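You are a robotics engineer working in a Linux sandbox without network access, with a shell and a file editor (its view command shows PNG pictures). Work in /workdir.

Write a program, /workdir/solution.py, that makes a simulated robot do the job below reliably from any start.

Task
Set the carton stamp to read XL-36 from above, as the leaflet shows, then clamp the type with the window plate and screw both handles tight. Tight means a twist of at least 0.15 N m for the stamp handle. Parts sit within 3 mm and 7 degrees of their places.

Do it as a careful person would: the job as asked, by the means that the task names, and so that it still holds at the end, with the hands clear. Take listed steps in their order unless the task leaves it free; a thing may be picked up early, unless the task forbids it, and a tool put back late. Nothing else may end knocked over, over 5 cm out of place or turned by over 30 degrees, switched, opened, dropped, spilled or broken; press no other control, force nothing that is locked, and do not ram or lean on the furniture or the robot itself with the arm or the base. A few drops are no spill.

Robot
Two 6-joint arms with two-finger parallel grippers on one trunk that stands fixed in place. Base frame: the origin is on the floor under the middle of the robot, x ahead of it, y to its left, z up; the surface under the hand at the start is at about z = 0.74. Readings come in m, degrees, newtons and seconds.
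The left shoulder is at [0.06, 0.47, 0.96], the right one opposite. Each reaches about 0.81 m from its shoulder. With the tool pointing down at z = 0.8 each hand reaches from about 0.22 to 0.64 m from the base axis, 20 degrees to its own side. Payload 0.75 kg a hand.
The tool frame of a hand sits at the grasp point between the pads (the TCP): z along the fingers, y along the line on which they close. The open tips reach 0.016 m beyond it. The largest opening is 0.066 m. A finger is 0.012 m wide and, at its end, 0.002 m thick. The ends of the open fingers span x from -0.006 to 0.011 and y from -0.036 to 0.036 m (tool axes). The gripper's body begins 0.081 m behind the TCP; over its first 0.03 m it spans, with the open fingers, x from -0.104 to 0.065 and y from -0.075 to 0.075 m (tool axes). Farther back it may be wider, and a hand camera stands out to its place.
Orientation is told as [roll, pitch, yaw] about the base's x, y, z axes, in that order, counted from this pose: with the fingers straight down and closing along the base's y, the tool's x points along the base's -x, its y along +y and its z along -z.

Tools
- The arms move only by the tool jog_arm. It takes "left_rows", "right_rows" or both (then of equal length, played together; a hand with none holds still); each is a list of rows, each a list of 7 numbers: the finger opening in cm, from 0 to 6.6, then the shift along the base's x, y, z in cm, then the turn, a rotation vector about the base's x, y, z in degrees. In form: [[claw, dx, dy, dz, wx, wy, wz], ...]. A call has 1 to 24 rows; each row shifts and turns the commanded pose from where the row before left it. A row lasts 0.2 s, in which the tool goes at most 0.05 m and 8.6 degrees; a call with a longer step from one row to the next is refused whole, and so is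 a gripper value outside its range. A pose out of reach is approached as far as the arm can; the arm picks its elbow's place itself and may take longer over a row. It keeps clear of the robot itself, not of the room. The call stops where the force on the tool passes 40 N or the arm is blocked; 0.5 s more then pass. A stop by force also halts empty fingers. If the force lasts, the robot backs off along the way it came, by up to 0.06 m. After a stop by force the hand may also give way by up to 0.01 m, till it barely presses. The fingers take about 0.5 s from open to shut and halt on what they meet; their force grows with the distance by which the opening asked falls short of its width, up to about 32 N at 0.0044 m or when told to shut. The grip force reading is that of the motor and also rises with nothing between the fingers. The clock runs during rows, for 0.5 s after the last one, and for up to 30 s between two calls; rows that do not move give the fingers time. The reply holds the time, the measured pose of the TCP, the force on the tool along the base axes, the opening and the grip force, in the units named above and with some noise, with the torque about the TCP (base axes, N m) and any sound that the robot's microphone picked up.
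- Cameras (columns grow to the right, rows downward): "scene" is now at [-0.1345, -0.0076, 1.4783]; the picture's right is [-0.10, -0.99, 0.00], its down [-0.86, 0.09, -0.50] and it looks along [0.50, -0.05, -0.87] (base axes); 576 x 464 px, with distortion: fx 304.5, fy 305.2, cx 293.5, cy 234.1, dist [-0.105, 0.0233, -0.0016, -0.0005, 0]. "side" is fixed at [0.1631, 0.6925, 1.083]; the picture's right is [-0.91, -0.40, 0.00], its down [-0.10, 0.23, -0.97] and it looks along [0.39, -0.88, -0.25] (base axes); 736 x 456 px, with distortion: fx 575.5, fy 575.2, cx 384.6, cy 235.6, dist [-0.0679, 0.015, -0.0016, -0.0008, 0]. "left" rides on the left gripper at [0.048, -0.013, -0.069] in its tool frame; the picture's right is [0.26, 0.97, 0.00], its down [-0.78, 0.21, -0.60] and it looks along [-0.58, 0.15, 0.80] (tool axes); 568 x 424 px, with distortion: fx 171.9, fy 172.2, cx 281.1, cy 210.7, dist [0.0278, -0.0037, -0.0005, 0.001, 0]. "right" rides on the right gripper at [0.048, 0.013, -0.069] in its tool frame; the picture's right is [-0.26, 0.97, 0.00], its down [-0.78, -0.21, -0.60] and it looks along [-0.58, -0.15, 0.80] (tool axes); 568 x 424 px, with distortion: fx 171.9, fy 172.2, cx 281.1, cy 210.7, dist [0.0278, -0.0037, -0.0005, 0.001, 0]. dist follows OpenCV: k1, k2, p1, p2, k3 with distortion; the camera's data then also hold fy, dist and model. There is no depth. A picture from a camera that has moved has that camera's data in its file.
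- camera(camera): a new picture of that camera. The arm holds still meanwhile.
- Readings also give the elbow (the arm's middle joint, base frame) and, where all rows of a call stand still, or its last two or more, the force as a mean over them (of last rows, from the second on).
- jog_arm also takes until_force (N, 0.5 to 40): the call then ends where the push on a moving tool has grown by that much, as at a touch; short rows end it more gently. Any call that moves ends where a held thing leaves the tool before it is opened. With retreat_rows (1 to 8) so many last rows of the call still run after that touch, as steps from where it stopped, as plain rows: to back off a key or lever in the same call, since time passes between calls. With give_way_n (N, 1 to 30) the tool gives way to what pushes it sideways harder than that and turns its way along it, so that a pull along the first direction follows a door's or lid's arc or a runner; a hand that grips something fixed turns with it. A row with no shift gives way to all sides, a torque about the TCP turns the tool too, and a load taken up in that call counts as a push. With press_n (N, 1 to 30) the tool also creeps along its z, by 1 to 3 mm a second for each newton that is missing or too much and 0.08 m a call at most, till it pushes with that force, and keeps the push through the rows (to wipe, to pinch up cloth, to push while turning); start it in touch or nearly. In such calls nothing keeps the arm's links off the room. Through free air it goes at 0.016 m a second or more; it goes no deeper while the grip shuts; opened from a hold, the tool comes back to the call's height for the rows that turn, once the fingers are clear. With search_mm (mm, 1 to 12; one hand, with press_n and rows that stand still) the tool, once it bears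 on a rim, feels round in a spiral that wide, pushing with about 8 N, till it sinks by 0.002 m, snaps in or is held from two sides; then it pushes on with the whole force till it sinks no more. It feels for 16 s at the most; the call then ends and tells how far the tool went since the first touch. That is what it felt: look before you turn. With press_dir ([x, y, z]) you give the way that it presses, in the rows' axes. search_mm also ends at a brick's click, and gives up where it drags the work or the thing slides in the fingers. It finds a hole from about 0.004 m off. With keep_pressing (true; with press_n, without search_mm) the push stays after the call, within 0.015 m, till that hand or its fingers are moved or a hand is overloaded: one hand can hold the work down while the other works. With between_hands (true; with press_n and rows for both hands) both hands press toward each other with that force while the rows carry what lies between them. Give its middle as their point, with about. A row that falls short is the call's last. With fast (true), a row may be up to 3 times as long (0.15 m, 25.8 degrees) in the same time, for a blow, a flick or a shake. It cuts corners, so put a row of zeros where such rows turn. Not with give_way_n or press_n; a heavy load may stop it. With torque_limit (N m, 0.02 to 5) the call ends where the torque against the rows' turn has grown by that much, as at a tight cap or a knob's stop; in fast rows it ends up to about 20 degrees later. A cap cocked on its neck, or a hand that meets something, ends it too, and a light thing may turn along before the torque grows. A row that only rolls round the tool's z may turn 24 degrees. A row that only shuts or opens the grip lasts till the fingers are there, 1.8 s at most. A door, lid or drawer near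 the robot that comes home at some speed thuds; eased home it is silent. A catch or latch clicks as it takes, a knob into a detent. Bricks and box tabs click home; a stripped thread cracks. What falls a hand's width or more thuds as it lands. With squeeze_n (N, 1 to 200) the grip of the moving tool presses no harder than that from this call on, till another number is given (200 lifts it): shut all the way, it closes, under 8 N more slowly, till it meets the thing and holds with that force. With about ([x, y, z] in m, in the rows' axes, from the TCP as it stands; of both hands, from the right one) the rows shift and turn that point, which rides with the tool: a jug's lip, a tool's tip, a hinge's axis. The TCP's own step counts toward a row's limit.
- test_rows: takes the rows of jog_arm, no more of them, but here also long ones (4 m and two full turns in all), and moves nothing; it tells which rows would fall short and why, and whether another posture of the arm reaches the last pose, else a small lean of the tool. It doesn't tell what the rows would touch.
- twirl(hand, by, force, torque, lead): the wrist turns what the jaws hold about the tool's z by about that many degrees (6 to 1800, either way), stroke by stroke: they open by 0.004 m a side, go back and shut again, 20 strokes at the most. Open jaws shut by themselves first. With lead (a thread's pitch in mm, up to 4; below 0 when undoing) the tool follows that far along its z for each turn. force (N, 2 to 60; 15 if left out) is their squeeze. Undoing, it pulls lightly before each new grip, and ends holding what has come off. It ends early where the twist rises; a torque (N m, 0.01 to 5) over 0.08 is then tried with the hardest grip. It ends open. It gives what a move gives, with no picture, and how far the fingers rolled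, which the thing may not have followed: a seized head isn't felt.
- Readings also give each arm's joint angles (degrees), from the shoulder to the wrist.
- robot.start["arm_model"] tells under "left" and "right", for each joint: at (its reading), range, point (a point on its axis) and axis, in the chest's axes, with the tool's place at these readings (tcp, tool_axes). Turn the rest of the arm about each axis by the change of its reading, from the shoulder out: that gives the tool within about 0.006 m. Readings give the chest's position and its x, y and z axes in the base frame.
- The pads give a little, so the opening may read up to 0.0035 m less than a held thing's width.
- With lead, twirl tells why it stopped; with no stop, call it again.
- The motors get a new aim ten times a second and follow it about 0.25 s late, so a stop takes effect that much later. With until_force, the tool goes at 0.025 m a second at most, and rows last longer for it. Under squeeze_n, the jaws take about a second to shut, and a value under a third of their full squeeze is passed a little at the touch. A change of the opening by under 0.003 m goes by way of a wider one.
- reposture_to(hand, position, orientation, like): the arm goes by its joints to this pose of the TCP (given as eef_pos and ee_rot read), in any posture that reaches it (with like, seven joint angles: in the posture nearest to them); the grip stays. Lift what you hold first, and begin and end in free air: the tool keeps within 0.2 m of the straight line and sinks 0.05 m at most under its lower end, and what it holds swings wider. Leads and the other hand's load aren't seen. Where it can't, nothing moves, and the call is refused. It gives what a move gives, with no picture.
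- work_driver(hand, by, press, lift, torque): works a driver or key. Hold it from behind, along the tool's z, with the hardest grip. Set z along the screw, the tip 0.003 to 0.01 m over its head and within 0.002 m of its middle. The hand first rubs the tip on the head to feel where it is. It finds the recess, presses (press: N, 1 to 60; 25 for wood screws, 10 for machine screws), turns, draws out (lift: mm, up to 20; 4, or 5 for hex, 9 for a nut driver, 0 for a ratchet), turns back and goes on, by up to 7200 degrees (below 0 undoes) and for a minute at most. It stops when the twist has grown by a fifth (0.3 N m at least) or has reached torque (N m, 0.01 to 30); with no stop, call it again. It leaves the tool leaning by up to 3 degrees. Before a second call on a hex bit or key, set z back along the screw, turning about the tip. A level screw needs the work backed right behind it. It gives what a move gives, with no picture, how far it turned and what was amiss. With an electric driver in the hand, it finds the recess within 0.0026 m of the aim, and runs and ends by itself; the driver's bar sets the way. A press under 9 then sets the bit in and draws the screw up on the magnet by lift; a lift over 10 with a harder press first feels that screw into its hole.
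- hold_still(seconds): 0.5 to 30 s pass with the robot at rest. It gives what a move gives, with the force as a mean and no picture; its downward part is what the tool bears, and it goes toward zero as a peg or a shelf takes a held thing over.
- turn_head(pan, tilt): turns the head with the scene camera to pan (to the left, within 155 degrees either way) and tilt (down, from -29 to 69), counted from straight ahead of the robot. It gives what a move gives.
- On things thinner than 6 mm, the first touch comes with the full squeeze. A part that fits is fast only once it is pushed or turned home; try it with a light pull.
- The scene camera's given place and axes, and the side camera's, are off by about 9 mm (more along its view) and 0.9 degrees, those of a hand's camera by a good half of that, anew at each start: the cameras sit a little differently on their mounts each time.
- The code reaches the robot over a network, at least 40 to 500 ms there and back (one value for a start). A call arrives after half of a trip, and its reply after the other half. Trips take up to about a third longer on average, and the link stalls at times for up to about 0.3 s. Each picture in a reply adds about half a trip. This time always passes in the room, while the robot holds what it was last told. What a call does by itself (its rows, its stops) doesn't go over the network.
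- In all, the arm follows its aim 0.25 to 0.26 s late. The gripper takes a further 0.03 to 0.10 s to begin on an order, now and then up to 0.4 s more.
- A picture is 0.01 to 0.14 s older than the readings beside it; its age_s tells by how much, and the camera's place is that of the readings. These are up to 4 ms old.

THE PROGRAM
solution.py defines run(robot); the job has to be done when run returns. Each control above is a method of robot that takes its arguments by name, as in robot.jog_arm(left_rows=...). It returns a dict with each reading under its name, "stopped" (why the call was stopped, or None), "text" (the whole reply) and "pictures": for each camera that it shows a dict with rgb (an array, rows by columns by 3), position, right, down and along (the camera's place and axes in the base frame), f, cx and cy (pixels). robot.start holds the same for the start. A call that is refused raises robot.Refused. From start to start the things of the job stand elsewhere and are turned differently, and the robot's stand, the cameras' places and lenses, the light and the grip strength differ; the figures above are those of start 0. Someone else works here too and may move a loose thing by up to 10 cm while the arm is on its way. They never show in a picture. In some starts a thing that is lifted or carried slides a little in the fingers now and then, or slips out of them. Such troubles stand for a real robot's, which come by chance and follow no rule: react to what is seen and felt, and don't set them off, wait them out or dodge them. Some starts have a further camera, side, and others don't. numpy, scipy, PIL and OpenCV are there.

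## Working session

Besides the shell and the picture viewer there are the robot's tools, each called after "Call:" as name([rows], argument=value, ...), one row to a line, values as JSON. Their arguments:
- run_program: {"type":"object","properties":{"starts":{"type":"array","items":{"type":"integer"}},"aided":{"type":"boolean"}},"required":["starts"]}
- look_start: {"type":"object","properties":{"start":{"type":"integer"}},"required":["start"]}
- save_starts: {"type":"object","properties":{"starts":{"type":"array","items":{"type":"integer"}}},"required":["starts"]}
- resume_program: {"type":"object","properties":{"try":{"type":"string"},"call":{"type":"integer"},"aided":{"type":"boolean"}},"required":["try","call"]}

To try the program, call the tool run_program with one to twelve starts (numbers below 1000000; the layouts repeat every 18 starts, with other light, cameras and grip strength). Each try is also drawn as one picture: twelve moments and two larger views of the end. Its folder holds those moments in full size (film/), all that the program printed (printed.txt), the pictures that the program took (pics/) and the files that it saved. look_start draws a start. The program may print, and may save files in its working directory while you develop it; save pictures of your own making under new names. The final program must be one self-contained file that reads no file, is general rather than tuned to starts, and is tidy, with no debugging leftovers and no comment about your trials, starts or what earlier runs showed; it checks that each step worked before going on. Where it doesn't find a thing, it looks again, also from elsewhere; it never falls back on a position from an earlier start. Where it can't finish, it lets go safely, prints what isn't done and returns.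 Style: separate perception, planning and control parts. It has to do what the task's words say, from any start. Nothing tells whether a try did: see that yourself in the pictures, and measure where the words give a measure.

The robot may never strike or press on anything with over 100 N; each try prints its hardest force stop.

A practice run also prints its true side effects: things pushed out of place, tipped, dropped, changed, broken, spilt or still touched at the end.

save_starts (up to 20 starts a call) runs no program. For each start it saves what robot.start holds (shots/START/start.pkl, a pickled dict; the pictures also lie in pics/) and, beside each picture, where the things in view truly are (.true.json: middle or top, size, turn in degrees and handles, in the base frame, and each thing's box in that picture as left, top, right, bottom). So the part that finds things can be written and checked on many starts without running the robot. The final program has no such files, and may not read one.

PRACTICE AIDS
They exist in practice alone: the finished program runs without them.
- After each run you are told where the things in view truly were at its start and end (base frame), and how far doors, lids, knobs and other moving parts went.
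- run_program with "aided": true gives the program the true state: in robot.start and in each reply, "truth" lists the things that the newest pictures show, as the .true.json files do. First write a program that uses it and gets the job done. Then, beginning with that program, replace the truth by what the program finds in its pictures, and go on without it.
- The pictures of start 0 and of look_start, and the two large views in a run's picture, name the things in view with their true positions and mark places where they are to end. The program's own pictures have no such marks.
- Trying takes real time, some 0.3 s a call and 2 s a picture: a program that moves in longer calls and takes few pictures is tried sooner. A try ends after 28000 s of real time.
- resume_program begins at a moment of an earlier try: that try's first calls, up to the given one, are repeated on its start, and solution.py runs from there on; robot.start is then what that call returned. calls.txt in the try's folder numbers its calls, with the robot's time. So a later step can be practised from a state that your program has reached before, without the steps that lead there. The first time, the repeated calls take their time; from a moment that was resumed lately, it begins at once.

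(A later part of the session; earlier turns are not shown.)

View /workdir/runs/039_start511/film.png

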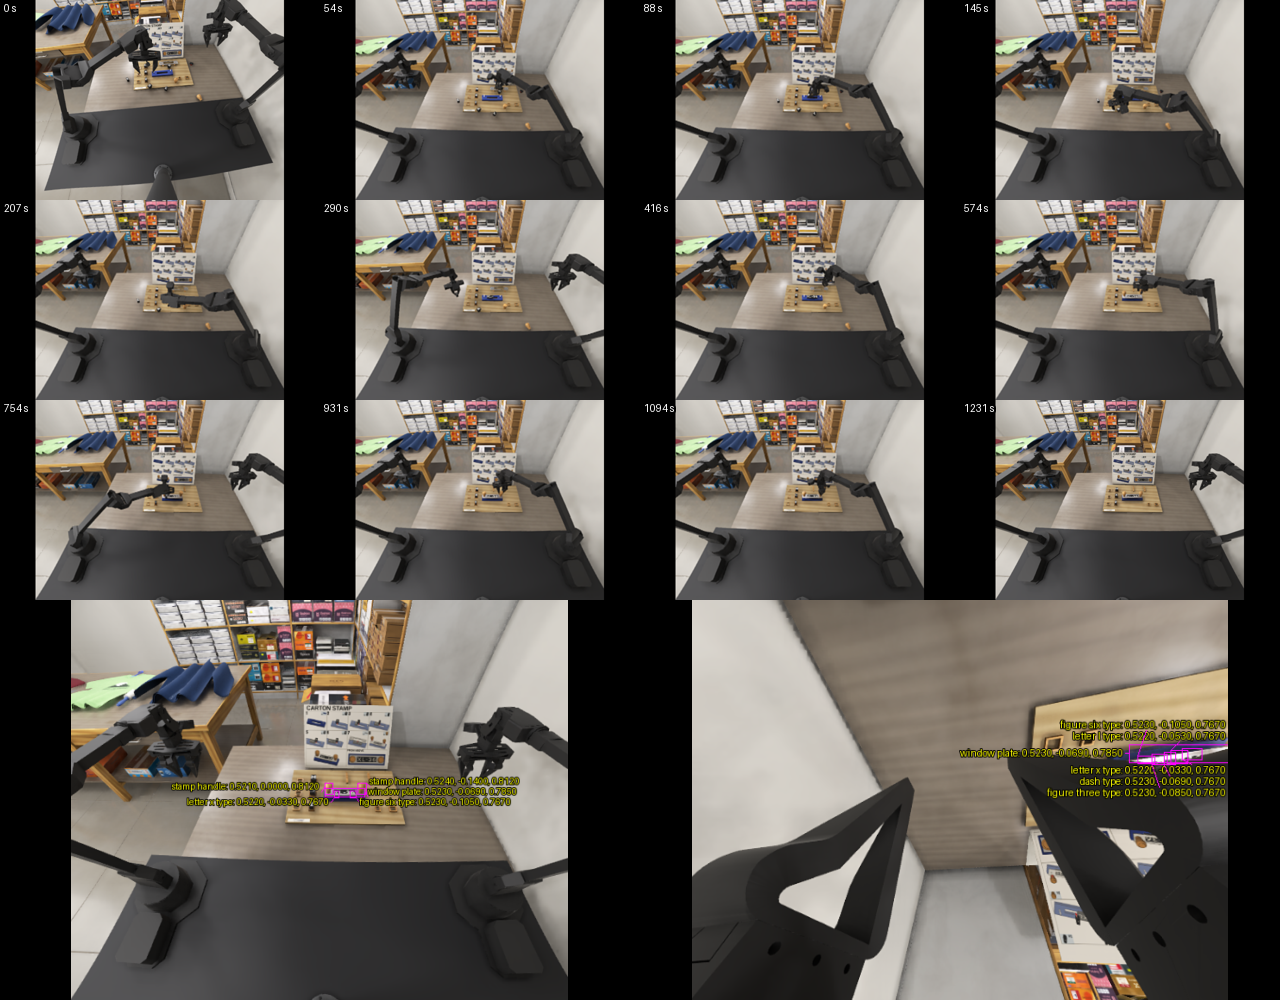

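Call:
run_program(starts=[512,513,514,515,516,517,518,519,520,521,522,523], aided=false)

```text
start 512: the program ran to its end; ended at 1344 s after 581 calls; force stops 0; side effects: none; picture: runs/040_start512/film.png
truly, at the start (base frame, m): letter x type middle [0.345, -0.116, 0.754], turned -109.0 degrees; letter l type middle [0.647, 0.268, 0.749], turned 173.0 degrees; dash type middle [0.394, -0.217, 0.767], turned 135.0 degrees; figure three type middle [0.666, 0.04, 0.767], turned 170.0 degrees; figure six type middle [0.576, 0.198, 0.767], turned 120.0 degrees; window plate middle [0.64, -0.09, 0.763], turned -90.0 degrees; stamp handle middle [0.429, 0.01, 0.775], turned -40.0 degrees; stamp handle middle [0.44, -0.286, 0.764], turned 55.0 degrees; stamp frame middle [0.52, -0.02, 0.775], turned -90.0 degrees; stamp board middle [0.54, -0.02, 0.75], turned -90.0 degrees; figure two type middle [0.455, 0.12, 0.767], turned -90.0 degrees
truly, at the end (base frame, m): letter x type middle [0.52, 0.017, 0.767], turned -90.0 degrees; letter l type middle [0.521, -0.003, 0.767], turned -90.0 degrees; dash type middle [0.52, -0.018, 0.767], turned 90.0 degrees; figure three type middle [0.52, -0.034, 0.767], turned -90.0 degrees; figure six type middle [0.52, -0.054, 0.767], turned -90.0 degrees; window plate middle [0.521, -0.018, 0.785], turned -90.0 degrees; stamp handle middle [0.52, 0.051, 0.812], turned -52.0 degrees; stamp handle middle [0.52, -0.089, 0.812], turned -52.0 degrees; figure two type middle [0.456, 0.12, 0.767], turned -90.0 degrees

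start 513: the program ran to its end; ended at 1182 s after 544 calls; force stops 0; side effects: none; picture: runs/040_start513/film.png
truly, at the start (base frame, m): letter x type middle [0.502, -0.18, 0.767], turned -14.0 degrees; letter l type middle [0.641, 0.053, 0.767], turned -176.0 degrees; dash type middle [0.444, -0.284, 0.756], turned -158.0 degrees; figure three type middle [0.552, 0.223, 0.767], turned -147.0 degrees; figure six type middle [0.405, 0.245, 0.756], turned 157.0 degrees; window plate middle [0.64, -0.09, 0.763], turned -90.0 degrees; stamp handle middle [0.389, -0.098, 0.775], turned 121.0 degrees; stamp handle middle [0.426, -0.177, 0.775], turned -32.0 degrees; figure two type middle [0.455, 0.12, 0.767], turned -90.0 degrees; figure four type middle [0.535, 0.12, 0.767], turned -90.0 degrees; stamp frame middle [0.52, -0.02, 0.775], turned -90.0 degrees; stamp board middle [0.54, -0.02, 0.75], turned -90.0 degrees; letter m type middle [0.615, 0.12, 0.767], turned -90.0 degrees
truly, at the end (base frame, m): letter x type middle [0.521, 0.017, 0.767], turned 90.0 degrees; letter l type middle [0.521, -0.003, 0.767], turned -90.0 degrees; dash type middle [0.521, -0.018, 0.767], turned 90.0 degrees; figure three type middle [0.521, -0.034, 0.767], turned -90.0 degrees; figure six type middle [0.521, -0.054, 0.767], turned -90.0 degrees; window plate middle [0.521, -0.019, 0.785], turned -90.0 degrees; stamp handle middle [0.521, -0.089, 0.812], turned -50.0 degrees; stamp handle middle [0.521, 0.051, 0.812], turned -169.0 degrees; figure two type middle [0.456, 0.12, 0.767], turned -90.0 degrees

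start 514: the program ran to its end; ended at 1261 s after 575 calls; force stops 0; side effects: none; picture: runs/040_start514/film.png
truly, at the start (base frame, m): letter x type middle [0.39, -0.16, 0.767], turned 85.0 degrees; letter l type middle [0.456, 0.272, 0.749], turned 22.0 degrees; dash type middle [0.62, 0.051, 0.767], turned -6.0 degrees; figure three type middle [0.458, 0.026, 0.767], turned -47.0 degrees; figure six type middle [0.421, -0.079, 0.767], turned -62.0 degrees; window plate middle [0.64, -0.09, 0.763], turned -90.0 degrees; stamp handle middle [0.472, -0.316, 0.764], turned -30.0 degrees; stamp handle middle [0.574, -0.291, 0.764], turned 68.0 degrees; figure two type middle [0.455, 0.12, 0.767], turned -90.0 degrees; stamp frame middle [0.52, -0.02, 0.775], turned -90.0 degrees; figure four type middle [0.535, 0.12, 0.767], turned -90.0 degrees; stamp board middle [0.54, -0.02, 0.75], turned -90.0 degrees; letter m type middle [0.615, 0.12, 0.767], turned -90.0 degrees
truly, at the end (base frame, m): letter x type middle [0.52, 0.018, 0.767], turned 91.0 degrees; letter l type middle [0.52, -0.002, 0.767], turned -89.0 degrees; dash type middle [0.521, -0.018, 0.767], turned -89.0 degrees; figure three type middle [0.521, -0.034, 0.767], turned -89.0 degrees; figure six type middle [0.521, -0.053, 0.767], turned -89.0 degrees; window plate middle [0.521, -0.018, 0.785], turned -89.0 degrees; stamp handle middle [0.52, 0.052, 0.812], turned 103.0 degrees; stamp handle middle [0.522, -0.088, 0.812], turned -134.0 degrees; figure two type middle [0.456, 0.12, 0.767], turned -90.0 degrees

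start 515: the program ran to its end; ended at 1395 s after 591 calls; force stops 0; side effects: none; picture: runs/040_start515/film.png
truly, at the start (base frame, m): letter x type middle [0.481, -0.25, 0.767], turned 61.0 degrees; letter l type middle [0.471, 0.216, 0.767], turned 71.0 degrees; dash type middle [0.365, 0.069, 0.756], turned -93.0 degrees; figure three type middle [0.557, 0.222, 0.767], turned -68.0 degrees; figure six type middle [0.412, 0.172, 0.767], turned -136.0 degrees; window plate middle [0.64, -0.09, 0.763], turned -90.0 degrees; stamp handle middle [0.366, -0.217, 0.764], turned -6.0 degrees; stamp handle middle [0.427, -0.061, 0.775], turned 156.0 degrees; figure two type middle [0.455, 0.12, 0.767], turned -90.0 degrees; figure four type middle [0.535, 0.12, 0.767], turned -90.0 degrees; stamp frame middle [0.52, -0.02, 0.775], turned -90.0 degrees; stamp board middle [0.54, -0.02, 0.75], turned -90.0 degrees; letter m type middle [0.615, 0.12, 0.767], turned -90.0 degrees
truly, at the end (base frame, m): letter x type middle [0.52, 0.015, 0.767], turned -92.0 degrees; letter l type middle [0.52, -0.005, 0.767], turned -92.0 degrees; dash type middle [0.52, -0.02, 0.767], turned -92.0 degrees; figure three type middle [0.519, -0.036, 0.767], turned -92.0 degrees; figure six type middle [0.518, -0.056, 0.767], turned -92.0 degrees; window plate middle [0.52, -0.021, 0.785], turned -92.0 degrees; stamp handle middle [0.517, -0.091, 0.812], turned -89.0 degrees; stamp handle middle [0.522, 0.049, 0.812], turned 102.0 degrees; figure two type middle [0.456, 0.12, 0.767], turned -90.0 degrees

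start 516: the program ran to its end; ended at 1096 s after 539 calls; force stops 0; side effects: none; picture: runs/040_start516/film.png
truly, at the start (base frame, m): letter x type middle [0.365, -0.121, 0.756], turned 149.0 degrees; letter l type middle [0.449, -0.04, 0.767], turned 103.0 degrees; dash type middle [0.555, -0.14, 0.767], turned -139.0 degrees; figure three type middle [0.383, 0.061, 0.767], turned 178.0 degrees; figure six type middle [0.442, 0.249, 0.756], turned 93.0 degrees; window plate middle [0.64, -0.09, 0.763], turned -90.0 degrees; stamp handle middle [0.425, 0.01, 0.775], turned 78.0 degrees; stamp handle middle [0.582, -0.382, 0.755], turned 28.0 degrees; figure two type middle [0.455, 0.12, 0.767], turned -90.0 degrees; stamp frame middle [0.52, -0.02, 0.775], turned -90.0 degrees; figure four type middle [0.535, 0.12, 0.767], turned -90.0 degrees; stamp board middle [0.54, -0.02, 0.75], turned -90.0 degrees
truly, at the end (base frame, m): letter x type middle [0.522, 0.017, 0.767], turned 90.0 degrees; letter l type middle [0.522, -0.003, 0.767], turned -90.0 degrees; dash type middle [0.522, -0.018, 0.767], turned -90.0 degrees; figure three type middle [0.522, -0.034, 0.767], turned -90.0 degrees; figure six type middle [0.522, -0.055, 0.767], turned -90.0 degrees; window plate middle [0.522, -0.019, 0.785], turned -90.0 degrees; stamp handle middle [0.522, 0.051, 0.812], turned -18.0 degrees; stamp handle middle [0.521, -0.089, 0.812], turned -152.0 degrees; figure two type middle [0.456, 0.12, 0.767], turned -90.0 degrees

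start 517: the program ran to its end; ended at 1140 s after 563 calls; force stops 0; side effects: none; picture: runs/040_start517/film.png
truly, at the start (base frame, m): letter x type middle [0.35, -0.172, 0.754], turned 114.0 degrees; letter l type middle [0.42, 0.205, 0.756], turned 28.0 degrees; dash type middle [0.577, -0.309, 0.767], turned 59.0 degrees; figure three type middle [0.363, 0.135, 0.756], turned -105.0 degrees; figure six type middle [0.389, 0.076, 0.767], turned -55.0 degrees; window plate middle [0.64, -0.14, 0.763], turned -90.0 degrees; stamp handle middle [0.424, -0.026, 0.775], turned -14.0 degrees; stamp handle middle [0.44, -0.163, 0.775], turned -72.0 degrees; figure two type middle [0.455, 0.07, 0.767], turned -90.0 degrees; figure four type middle [0.535, 0.07, 0.767], turned -90.0 degrees; stamp frame middle [0.52, -0.07, 0.775], turned -90.0 degrees; letter m type middle [0.615, 0.07, 0.767], turned -90.0 degrees; stamp board middle [0.54, -0.07, 0.75], turned -90.0 degrees
truly, at the end (base frame, m): letter x type middle [0.521, -0.035, 0.767], turned 89.0 degrees; letter l type middle [0.521, -0.055, 0.767], turned -91.0 degrees; dash type middle [0.521, -0.07, 0.767], turned 89.0 degrees; figure three type middle [0.52, -0.087, 0.767], turned -91.0 degrees; figure six type middle [0.52, -0.107, 0.767], turned -91.0 degrees; window plate middle [0.521, -0.071, 0.785], turned -91.0 degrees; stamp handle middle [0.52, -0.141, 0.812], turned 133.0 degrees; stamp handle middle [0.521, -0.001, 0.812], turned -168.0 degrees

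start 518: the program ran to its end; ended at 1211 s after 541 calls; force stops 0; side effects: none; picture: runs/040_start518/film.png
truly, at the start (base frame, m): letter x type middle [0.516, -0.313, 0.756], turned 90.0 degrees; letter l type middle [0.608, 0.059, 0.767], turned -93.0 degrees; dash type middle [0.415, -0.059, 0.767], turned -126.0 degrees; figure three type middle [0.359, 0.103, 0.756], turned -86.0 degrees; figure six type middle [0.463, 0.255, 0.754], turned 172.0 degrees; window plate middle [0.64, -0.09, 0.763], turned -90.0 degrees; stamp handle middle [0.461, 0.05, 0.775], turned -87.0 degrees; stamp handle middle [0.39, -0.293, 0.764], turned 124.0 degrees; figure two type middle [0.455, 0.12, 0.767], turned -90.0 degrees; figure four type middle [0.535, 0.12, 0.767], turned -90.0 degrees; stamp frame middle [0.52, -0.02, 0.775], turned -90.0 degrees; stamp board middle [0.54, -0.02, 0.75], turned -90.0 degrees; letter m type middle [0.615, 0.12, 0.767], turned -90.0 degrees
truly, at the end (base frame, m): letter x type middle [0.523, 0.017, 0.767], turned -90.0 degrees; letter l type middle [0.523, -0.003, 0.767], turned -90.0 degrees; dash type middle [0.523, -0.019, 0.767], turned -90.0 degrees; figure three type middle [0.523, -0.035, 0.767], turned -90.0 degrees; figure six type middle [0.523, -0.055, 0.767], turned -90.0 degrees; window plate middle [0.524, -0.019, 0.785], turned -90.0 degrees; stamp handle middle [0.523, -0.089, 0.812], turned 109.0 degrees; stamp handle middle [0.523, 0.051, 0.812], turned -171.0 degrees; figure two type middle [0.456, 0.12, 0.767], turned -90.0 degrees

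start 519: the program ran to its end; ended at 1363 s after 572 calls; force stops 0; side effects: none; picture: runs/040_start519/film.png
truly, at the start (base frame, m): letter x type middle [0.517, -0.262, 0.767], turned 116.0 degrees; letter l type middle [0.684, 0.25, 0.756], turned 6.0 degrees; dash type middle [0.476, -0.312, 0.756], turned -111.0 degrees; figure three type middle [0.58, -0.034, 0.767], turned 168.0 degrees; figure six type middle [0.486, 0.214, 0.767], turned -161.0 degrees; window plate middle [0.64, -0.09, 0.763], turned -90.0 degrees; stamp handle middle [0.262, -0.113, 0.755], turned 86.0 degrees; stamp handle middle [0.383, -0.23, 0.775], turned -33.0 degrees; figure two type middle [0.455, 0.12, 0.767], turned -90.0 degrees; figure four type middle [0.535, 0.12, 0.767], turned -90.0 degrees; stamp frame middle [0.52, -0.02, 0.775], turned -90.0 degrees; stamp board middle [0.54, -0.02, 0.75], turned -90.0 degrees; letter m type middle [0.615, 0.12, 0.767], turned -90.0 degrees
truly, at the end (base frame, m): letter x type middle [0.52, 0.017, 0.767], turned 91.0 degrees; letter l type middle [0.52, -0.003, 0.767], turned -89.0 degrees; dash type middle [0.521, -0.018, 0.767], turned -89.0 degrees; figure three type middle [0.521, -0.034, 0.767], turned -89.0 degrees; figure six type middle [0.521, -0.054, 0.767], turned -89.0 degrees; window plate middle [0.521, -0.02, 0.785], turned -89.0 degrees; stamp handle middle [0.521, -0.089, 0.812], turned -157.0 degrees; stamp handle middle [0.519, 0.051, 0.812], turned 17.0 degrees; figure two type middle [0.456, 0.121, 0.767], turned -90.0 degrees

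start 520: the program ran to its end; ended at 1214 s after 592 calls; force stops 0; side effects: none; picture: runs/040_start520/film.png
truly, at the start (base frame, m): letter x type middle [0.419, -0.081, 0.767], turned 77.0 degrees; letter l type middle [0.588, 0.06, 0.767], turned -113.0 degrees; dash type middle [0.575, -0.276, 0.756], turned 68.0 degrees; figure three type middle [0.56, 0.278, 0.756], turned 178.0 degrees; figure six type middle [0.424, 0.24, 0.756], turned 94.0 degrees; window plate middle [0.64, -0.09, 0.763], turned -90.0 degrees; stamp handle middle [0.418, -0.029, 0.775], turned 139.0 degrees; stamp handle middle [0.519, -0.32, 0.764], turned -166.0 degrees; figure two type middle [0.455, 0.12, 0.767], turned -90.0 degrees; figure four type middle [0.535, 0.12, 0.767], turned -90.0 degrees; stamp frame middle [0.52, -0.02, 0.775], turned -90.0 degrees; stamp board middle [0.54, -0.02, 0.75], turned -90.0 degrees; letter m type middle [0.615, 0.12, 0.767], turned -90.0 degrees
truly, at the end (base frame, m): letter x type middle [0.523, 0.016, 0.767], turned 89.0 degrees; letter l type middle [0.522, -0.004, 0.767], turned -91.0 degrees; dash type middle [0.522, -0.019, 0.767], turned 89.0 degrees; figure three type middle [0.522, -0.035, 0.767], turned -91.0 degrees; figure six type middle [0.521, -0.055, 0.767], turned -91.0 degrees; window plate middle [0.522, -0.021, 0.785], turned -91.0 degrees; stamp handle middle [0.523, 0.05, 0.812], turned 49.0 degrees; stamp handle middle [0.52, -0.09, 0.812], turned -1.0 degrees; figure two type middle [0.456, 0.12, 0.767], turned -90.0 degrees

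start 521: the program ran to its end; ended at 1155 s after 583 calls; force stops 0; side effects: none; picture: runs/040_start521/film.png
truly, at the start (base frame, m): letter x type middle [0.469, -0.238, 0.767], turned -105.0 degrees; letter l type middle [0.386, 0.153, 0.767], turned -34.0 degrees; dash type middle [0.406, -0.207, 0.767], turned 70.0 degrees; figure three type middle [0.488, 0.21, 0.756], turned -58.0 degrees; figure six type middle [0.718, 0.203, 0.754], turned 129.0 degrees; window plate middle [0.64, -0.14, 0.763], turned -90.0 degrees; stamp handle middle [0.361, -0.037, 0.764], turned -124.0 degrees; stamp handle middle [0.547, -0.371, 0.764], turned -100.0 degrees; figure two type middle [0.455, 0.07, 0.767], turned -90.0 degrees; stamp frame middle [0.52, -0.07, 0.775], turned -90.0 degrees; figure four type middle [0.535, 0.07, 0.767], turned -90.0 degrees; stamp board middle [0.54, -0.07, 0.75], turned -90.0 degrees; letter m type middle [0.615, 0.07, 0.767], turned -90.0 degrees
truly, at the end (base frame, m): letter x type middle [0.52, -0.034, 0.767], turned -90.0 degrees; letter l type middle [0.52, -0.054, 0.767], turned -90.0 degrees; dash type middle [0.52, -0.069, 0.767], turned 90.0 degrees; figure three type middle [0.52, -0.085, 0.767], turned -90.0 degrees; figure six type middle [0.52, -0.105, 0.767], turned -90.0 degrees; window plate middle [0.52, -0.07, 0.785], turned -90.0 degrees; stamp handle middle [0.52, 0.0, 0.812], turned 34.0 degrees; stamp handle middle [0.519, -0.14, 0.812], turned 50.0 degrees

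start 522: the program ran to its end; ended at 1120 s after 563 calls; force stops 0; side effects: none; picture: runs/040_start522/film.png
truly, at the start (base frame, m): letter x type middle [0.446, 0.059, 0.767], turned 155.0 degrees; letter l type middle [0.637, 0.067, 0.767], turned -38.0 degrees; dash type middle [0.459, -0.103, 0.767], turned 97.0 degrees; figure three type middle [0.389, 0.217, 0.767], turned 41.0 degrees; figure six type middle [0.519, 0.259, 0.756], turned 48.0 degrees; window plate middle [0.64, -0.09, 0.763], turned -90.0 degrees; stamp handle middle [0.525, -0.284, 0.764], turned -86.0 degrees; stamp handle middle [0.493, -0.22, 0.775], turned 104.0 degrees; figure two type middle [0.455, 0.12, 0.767], turned -90.0 degrees; figure four type middle [0.535, 0.12, 0.767], turned -90.0 degrees; stamp frame middle [0.52, -0.02, 0.775], turned -90.0 degrees; stamp board middle [0.54, -0.02, 0.75], turned -90.0 degrees; letter m type middle [0.615, 0.12, 0.767], turned -90.0 degrees
truly, at the end (base frame, m): letter x type middle [0.522, 0.017, 0.767], turned 90.0 degrees; letter l type middle [0.523, -0.003, 0.767], turned -90.0 degrees; dash type middle [0.523, -0.019, 0.767], turned 90.0 degrees; figure three type middle [0.523, -0.035, 0.767], turned -90.0 degrees; figure six type middle [0.522, -0.055, 0.767], turned -90.0 degrees; window plate middle [0.523, -0.02, 0.785], turned -90.0 degrees; stamp handle middle [0.522, -0.089, 0.812], turned -11.0 degrees; stamp handle middle [0.523, 0.051, 0.812], turned -14.0 degrees; figure two type middle [0.456, 0.12, 0.767], turned -90.0 degrees

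start 523: the program ran to its end; ended at 1211 s after 566 calls; force stops 0; side effects: none; picture: runs/040_start523/film.png
truly, at the start (base frame, m): letter x type middle [0.4, -0.032, 0.767], turned 131.0 degrees; letter l type middle [0.647, 0.207, 0.756], turned -127.0 degrees; dash type middle [0.389, -0.121, 0.767], turned -47.0 degrees; figure three type middle [0.46, 0.225, 0.756], turned -32.0 degrees; figure six type middle [0.409, 0.173, 0.767], turned 100.0 degrees; window plate middle [0.64, -0.14, 0.763], turned -90.0 degrees; stamp handle middle [0.577, -0.222, 0.775], turned 111.0 degrees; stamp handle middle [0.292, -0.239, 0.755], turned -16.0 degrees; figure two type middle [0.455, 0.07, 0.767], turned -90.0 degrees; figure four type middle [0.535, 0.07, 0.767], turned -90.0 degrees; stamp frame middle [0.52, -0.07, 0.775], turned -90.0 degrees; stamp board middle [0.54, -0.07, 0.75], turned -90.0 degrees; letter m type middle [0.615, 0.07, 0.767], turned -90.0 degrees
truly, at the end (base frame, m): letter x type middle [0.519, -0.032, 0.767], turned 89.0 degrees; letter l type middle [0.518, -0.052, 0.767], turned -91.0 degrees; dash type middle [0.518, -0.068, 0.767], turned 89.0 degrees; figure three type middle [0.518, -0.084, 0.767], turned -91.0 degrees; figure six type middle [0.518, -0.104, 0.767], turned -91.0 degrees; window plate middle [0.519, -0.069, 0.785], turned -91.0 degrees; stamp handle middle [0.519, 0.002, 0.812], turned 26.0 degrees; stamp handle middle [0.517, -0.138, 0.812], turned -72.0 degrees
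```

```bash
cd /workdir; cmp solution.py tmp/final_039.py && echo same; for f in runs/040_*/printed.txt; do echo "$f $(wc -c < $f)"; done; ls runs/040_start515; tail -40 runs/040_start515/calls.txt | cut -c1-220; grep -n "def tighten" -A75 solution.py | head -150
```

```text
same
runs/040_start512/printed.txt 0
runs/040_start513/printed.txt 0
runs/040_start514/printed.txt 0
runs/040_start515/printed.txt 0
runs/040_start516/printed.txt 0
runs/040_start517/printed.txt 0
runs/040_start518/printed.txt 0
runs/040_start519/printed.txt 0
runs/040_start520/printed.txt 0
runs/040_start521/printed.txt 0
runs/040_start522/printed.txt 0
runs/040_start523/printed.txt 0
calls.txt
film
film.png
pics
printed.txt
solution.py
552 1310.3 s jog_arm
553 1312.5 s jog_arm
554 1314.6 s jog_arm
555 1316.7 s jog_arm
556 1318.8 s jog_arm
557 1320.9 s jog_arm
558 1323.0 s jog_arm
559 1325.1 s jog_arm
560 1327.3 s jog_arm
561 1329.4 s jog_arm
562 1330.7 s jog_arm
563 1336.0 s jog_arm
564 1336.4 s camera
565 1338.8 s jog_arm
566 1340.1 s jog_arm
567 1342.2 s jog_arm
568 1344.3 s jog_arm
569 1346.5 s jog_arm
570 1348.6 s jog_arm
571 1350.7 s jog_arm
572 1352.8 s jog_arm
573 1355.0 s jog_arm
574 1356.3 s jog_arm
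575 1358.6 s jog_arm
576 1362.9 s jog_arm
577 1364.0 s reposture_to
578 1369.1 s jog_arm
579 1369.5 s camera
580 1373.3 s jog_arm
581 1375.1 s jog_arm
582 1376.4 s jog_arm
583 1378.3 s jog_arm
584 1380.2 s jog_arm
585 1382.2 s jog_arm
586 1383.5 s jog_arm
587 1385.8 s jog_arm
588 1387.1 s jog_arm
589 1388.8 s jog_arm
590 1393.4 s jog_arm
591 1394.5 s reposture_to
2269:    def tighten(self, twist):
2270-        """Turns the handle step by step until it takes this twist, or stays firm while the fingers slip."""
2271-        step, firm_steps = self.STEP, 0
2272-        for _ in range(60):
2273-            taken = self._turn(step, Arm.FULL_SQUEEZE, 1.5 * MM)
2274-            firm_steps += np.interp(taken, self.FIRM_TWISTS, (0, 1))
2275-            if taken > twist or firm_steps > 5:
2276-                self._let_go()
2277-                return
2278-            step = self.STEP * (1 if firm_steps else 2)
2279-        raise Trouble("a handle does not come tight")
2280-
2281-
2282-# ======================================================================================
2283-# The job
2284-# ======================================================================================
2285-
2286-class Job:
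2287-    """Sets the types, lays the plate on them and screws the handles down.
2288-
2289-    Places are poses in the axes of the stamp frame, so they follow it when it is moved.
2290-    """
2291-
2292-    SNUG, TIGHT = 0.22, 0.36
2293-    SEARCH = np.array([(0, 0), (-1, 0), (1, 0), (0, -1), (0, 1), (-2, 0), (2, 0)]) * 1.3 * MM
2294-    MISHAPS_PER_STEP = 8
2295-
2296-    def __init__(self, robot):
2297-        self.cell, self.setbacks = Workcell(robot), (Trouble, robot.Refused)
2298-        self.avoided, self.done = [], 0
2299-
2300-    def steps(self):
2301-        """The steps of the job in their order, each with its name."""
2302-        steps = [("finding the stamp", self.cell.get_ready)]
2303-        edge = SLOT_LENGTH / 2
2304-        for shape in TYPES:
2305-            place = shift((edge - shape.width / 2) * Y) @ spin(Z, -np.pi / 2)
2306-            steps.append((f"setting the type {shape.name}", partial(self.install, shape, place, self.set_type)))
2307-            edge -= shape.width + 0.15 * MM
2308-        steps.append(("laying the window plate", partial(self.install, PLATE, shift(TYPE_TOP * Z), self.lay_plate)))
2309-        studs = {"left": STUD_Y, "right": -STUD_Y}
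2310-        steps += [(f"fitting the {side} handle", partial(self.fitted_handle, studs[side])) for side in studs]
2311-        for side, grade, twist in (("left", "down", 0), ("right", "down", 0), ("right", "snug", self.SNUG),
2312-                                   ("left", "tight", self.TIGHT), ("right", "tight", self.TIGHT)):
2313-            steps.append((f"screwing the {side} handle {grade}", partial(self.screw, studs[side], twist)))
2314-        return steps
2315-
2316-    def carry_out(self):
2317-        """Takes the steps in their order, and leaves the hands open and clear whatever happens."""
2318-        steps = self.steps()
2319-        try:
2320-            for name, step in steps[self.done:]:
2321-                self.persist(step)
2322-                self.done, self.avoided, self.cell.site.upsets = self.done + 1, [], 0
2323-        except Exception as trouble:
2324-            print(f"Stopped because {trouble}. Not done: {'; '.join(name for name, _ in steps[self.done:])}.")
2325-        try:
2326-            self.persist(self.cell.stand_clear)
2327-        except self.setbacks as trouble:
2328-            print(f"The hands are not clear because {trouble}.")
2329-
2330-    def persist(self, step):
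2331-        """Takes a step; after a mishap it frees the hand and begins the step again."""
2332-        for mishaps in itertools.count():
2333-            try:
2334-                if mishaps:
2335-                    self.cell.recover()
2336-                return step()
2337-            except self.setbacks as trouble:
2338-                if mishaps == self.MISHAPS_PER_STEP:
2339-                    raise
2340-
2341-    def install(self, shape, place, seat):
2342-        """Brings the part of a shape to its place, by as many regrasps as that needs."""
2343-        cell = self.cell
2344-        for _ in range(16):
```

View /workdir/runs/040_start515/film.png

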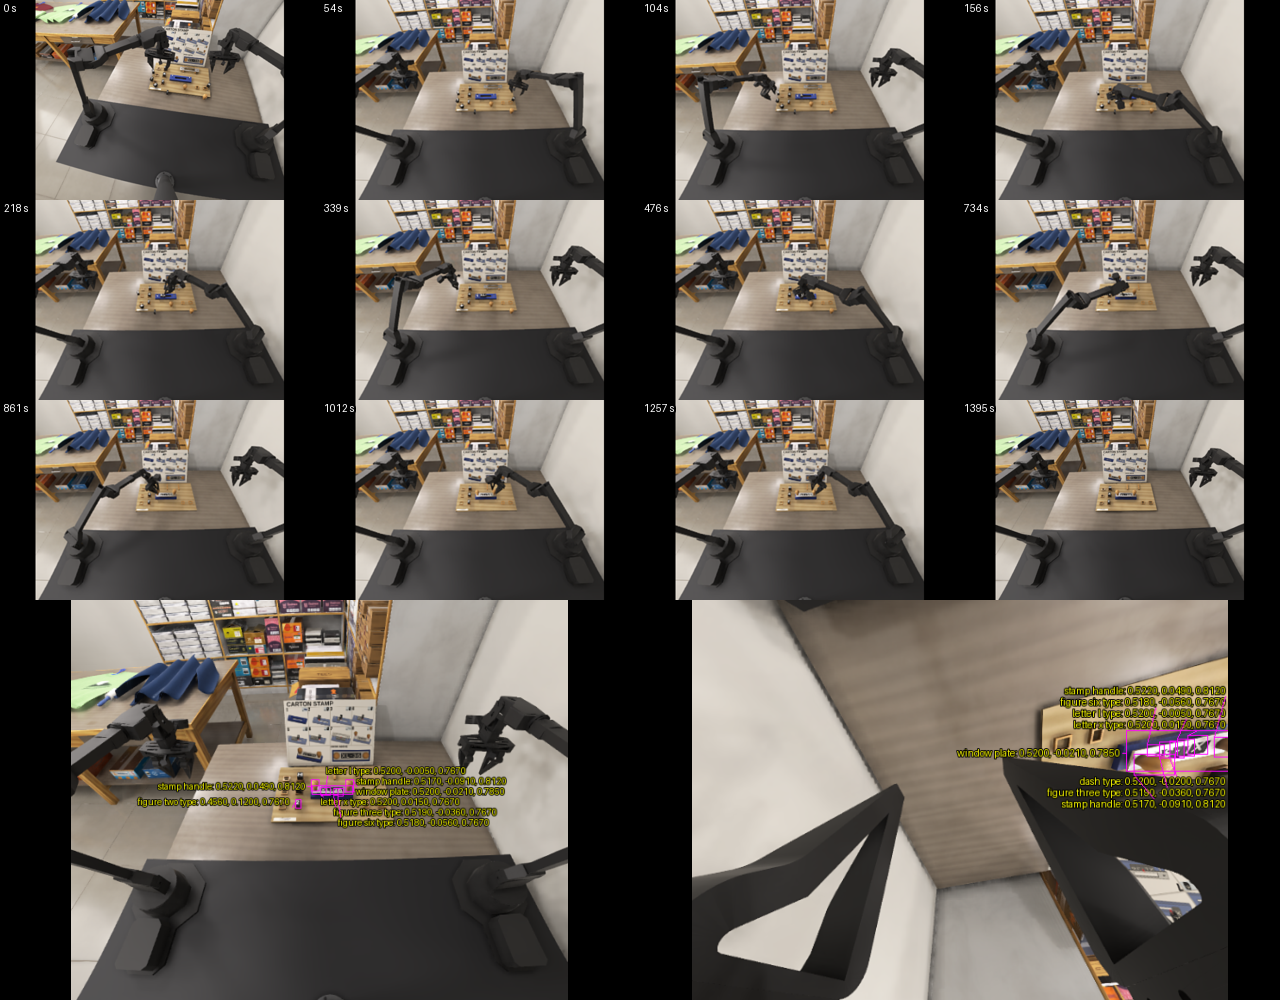

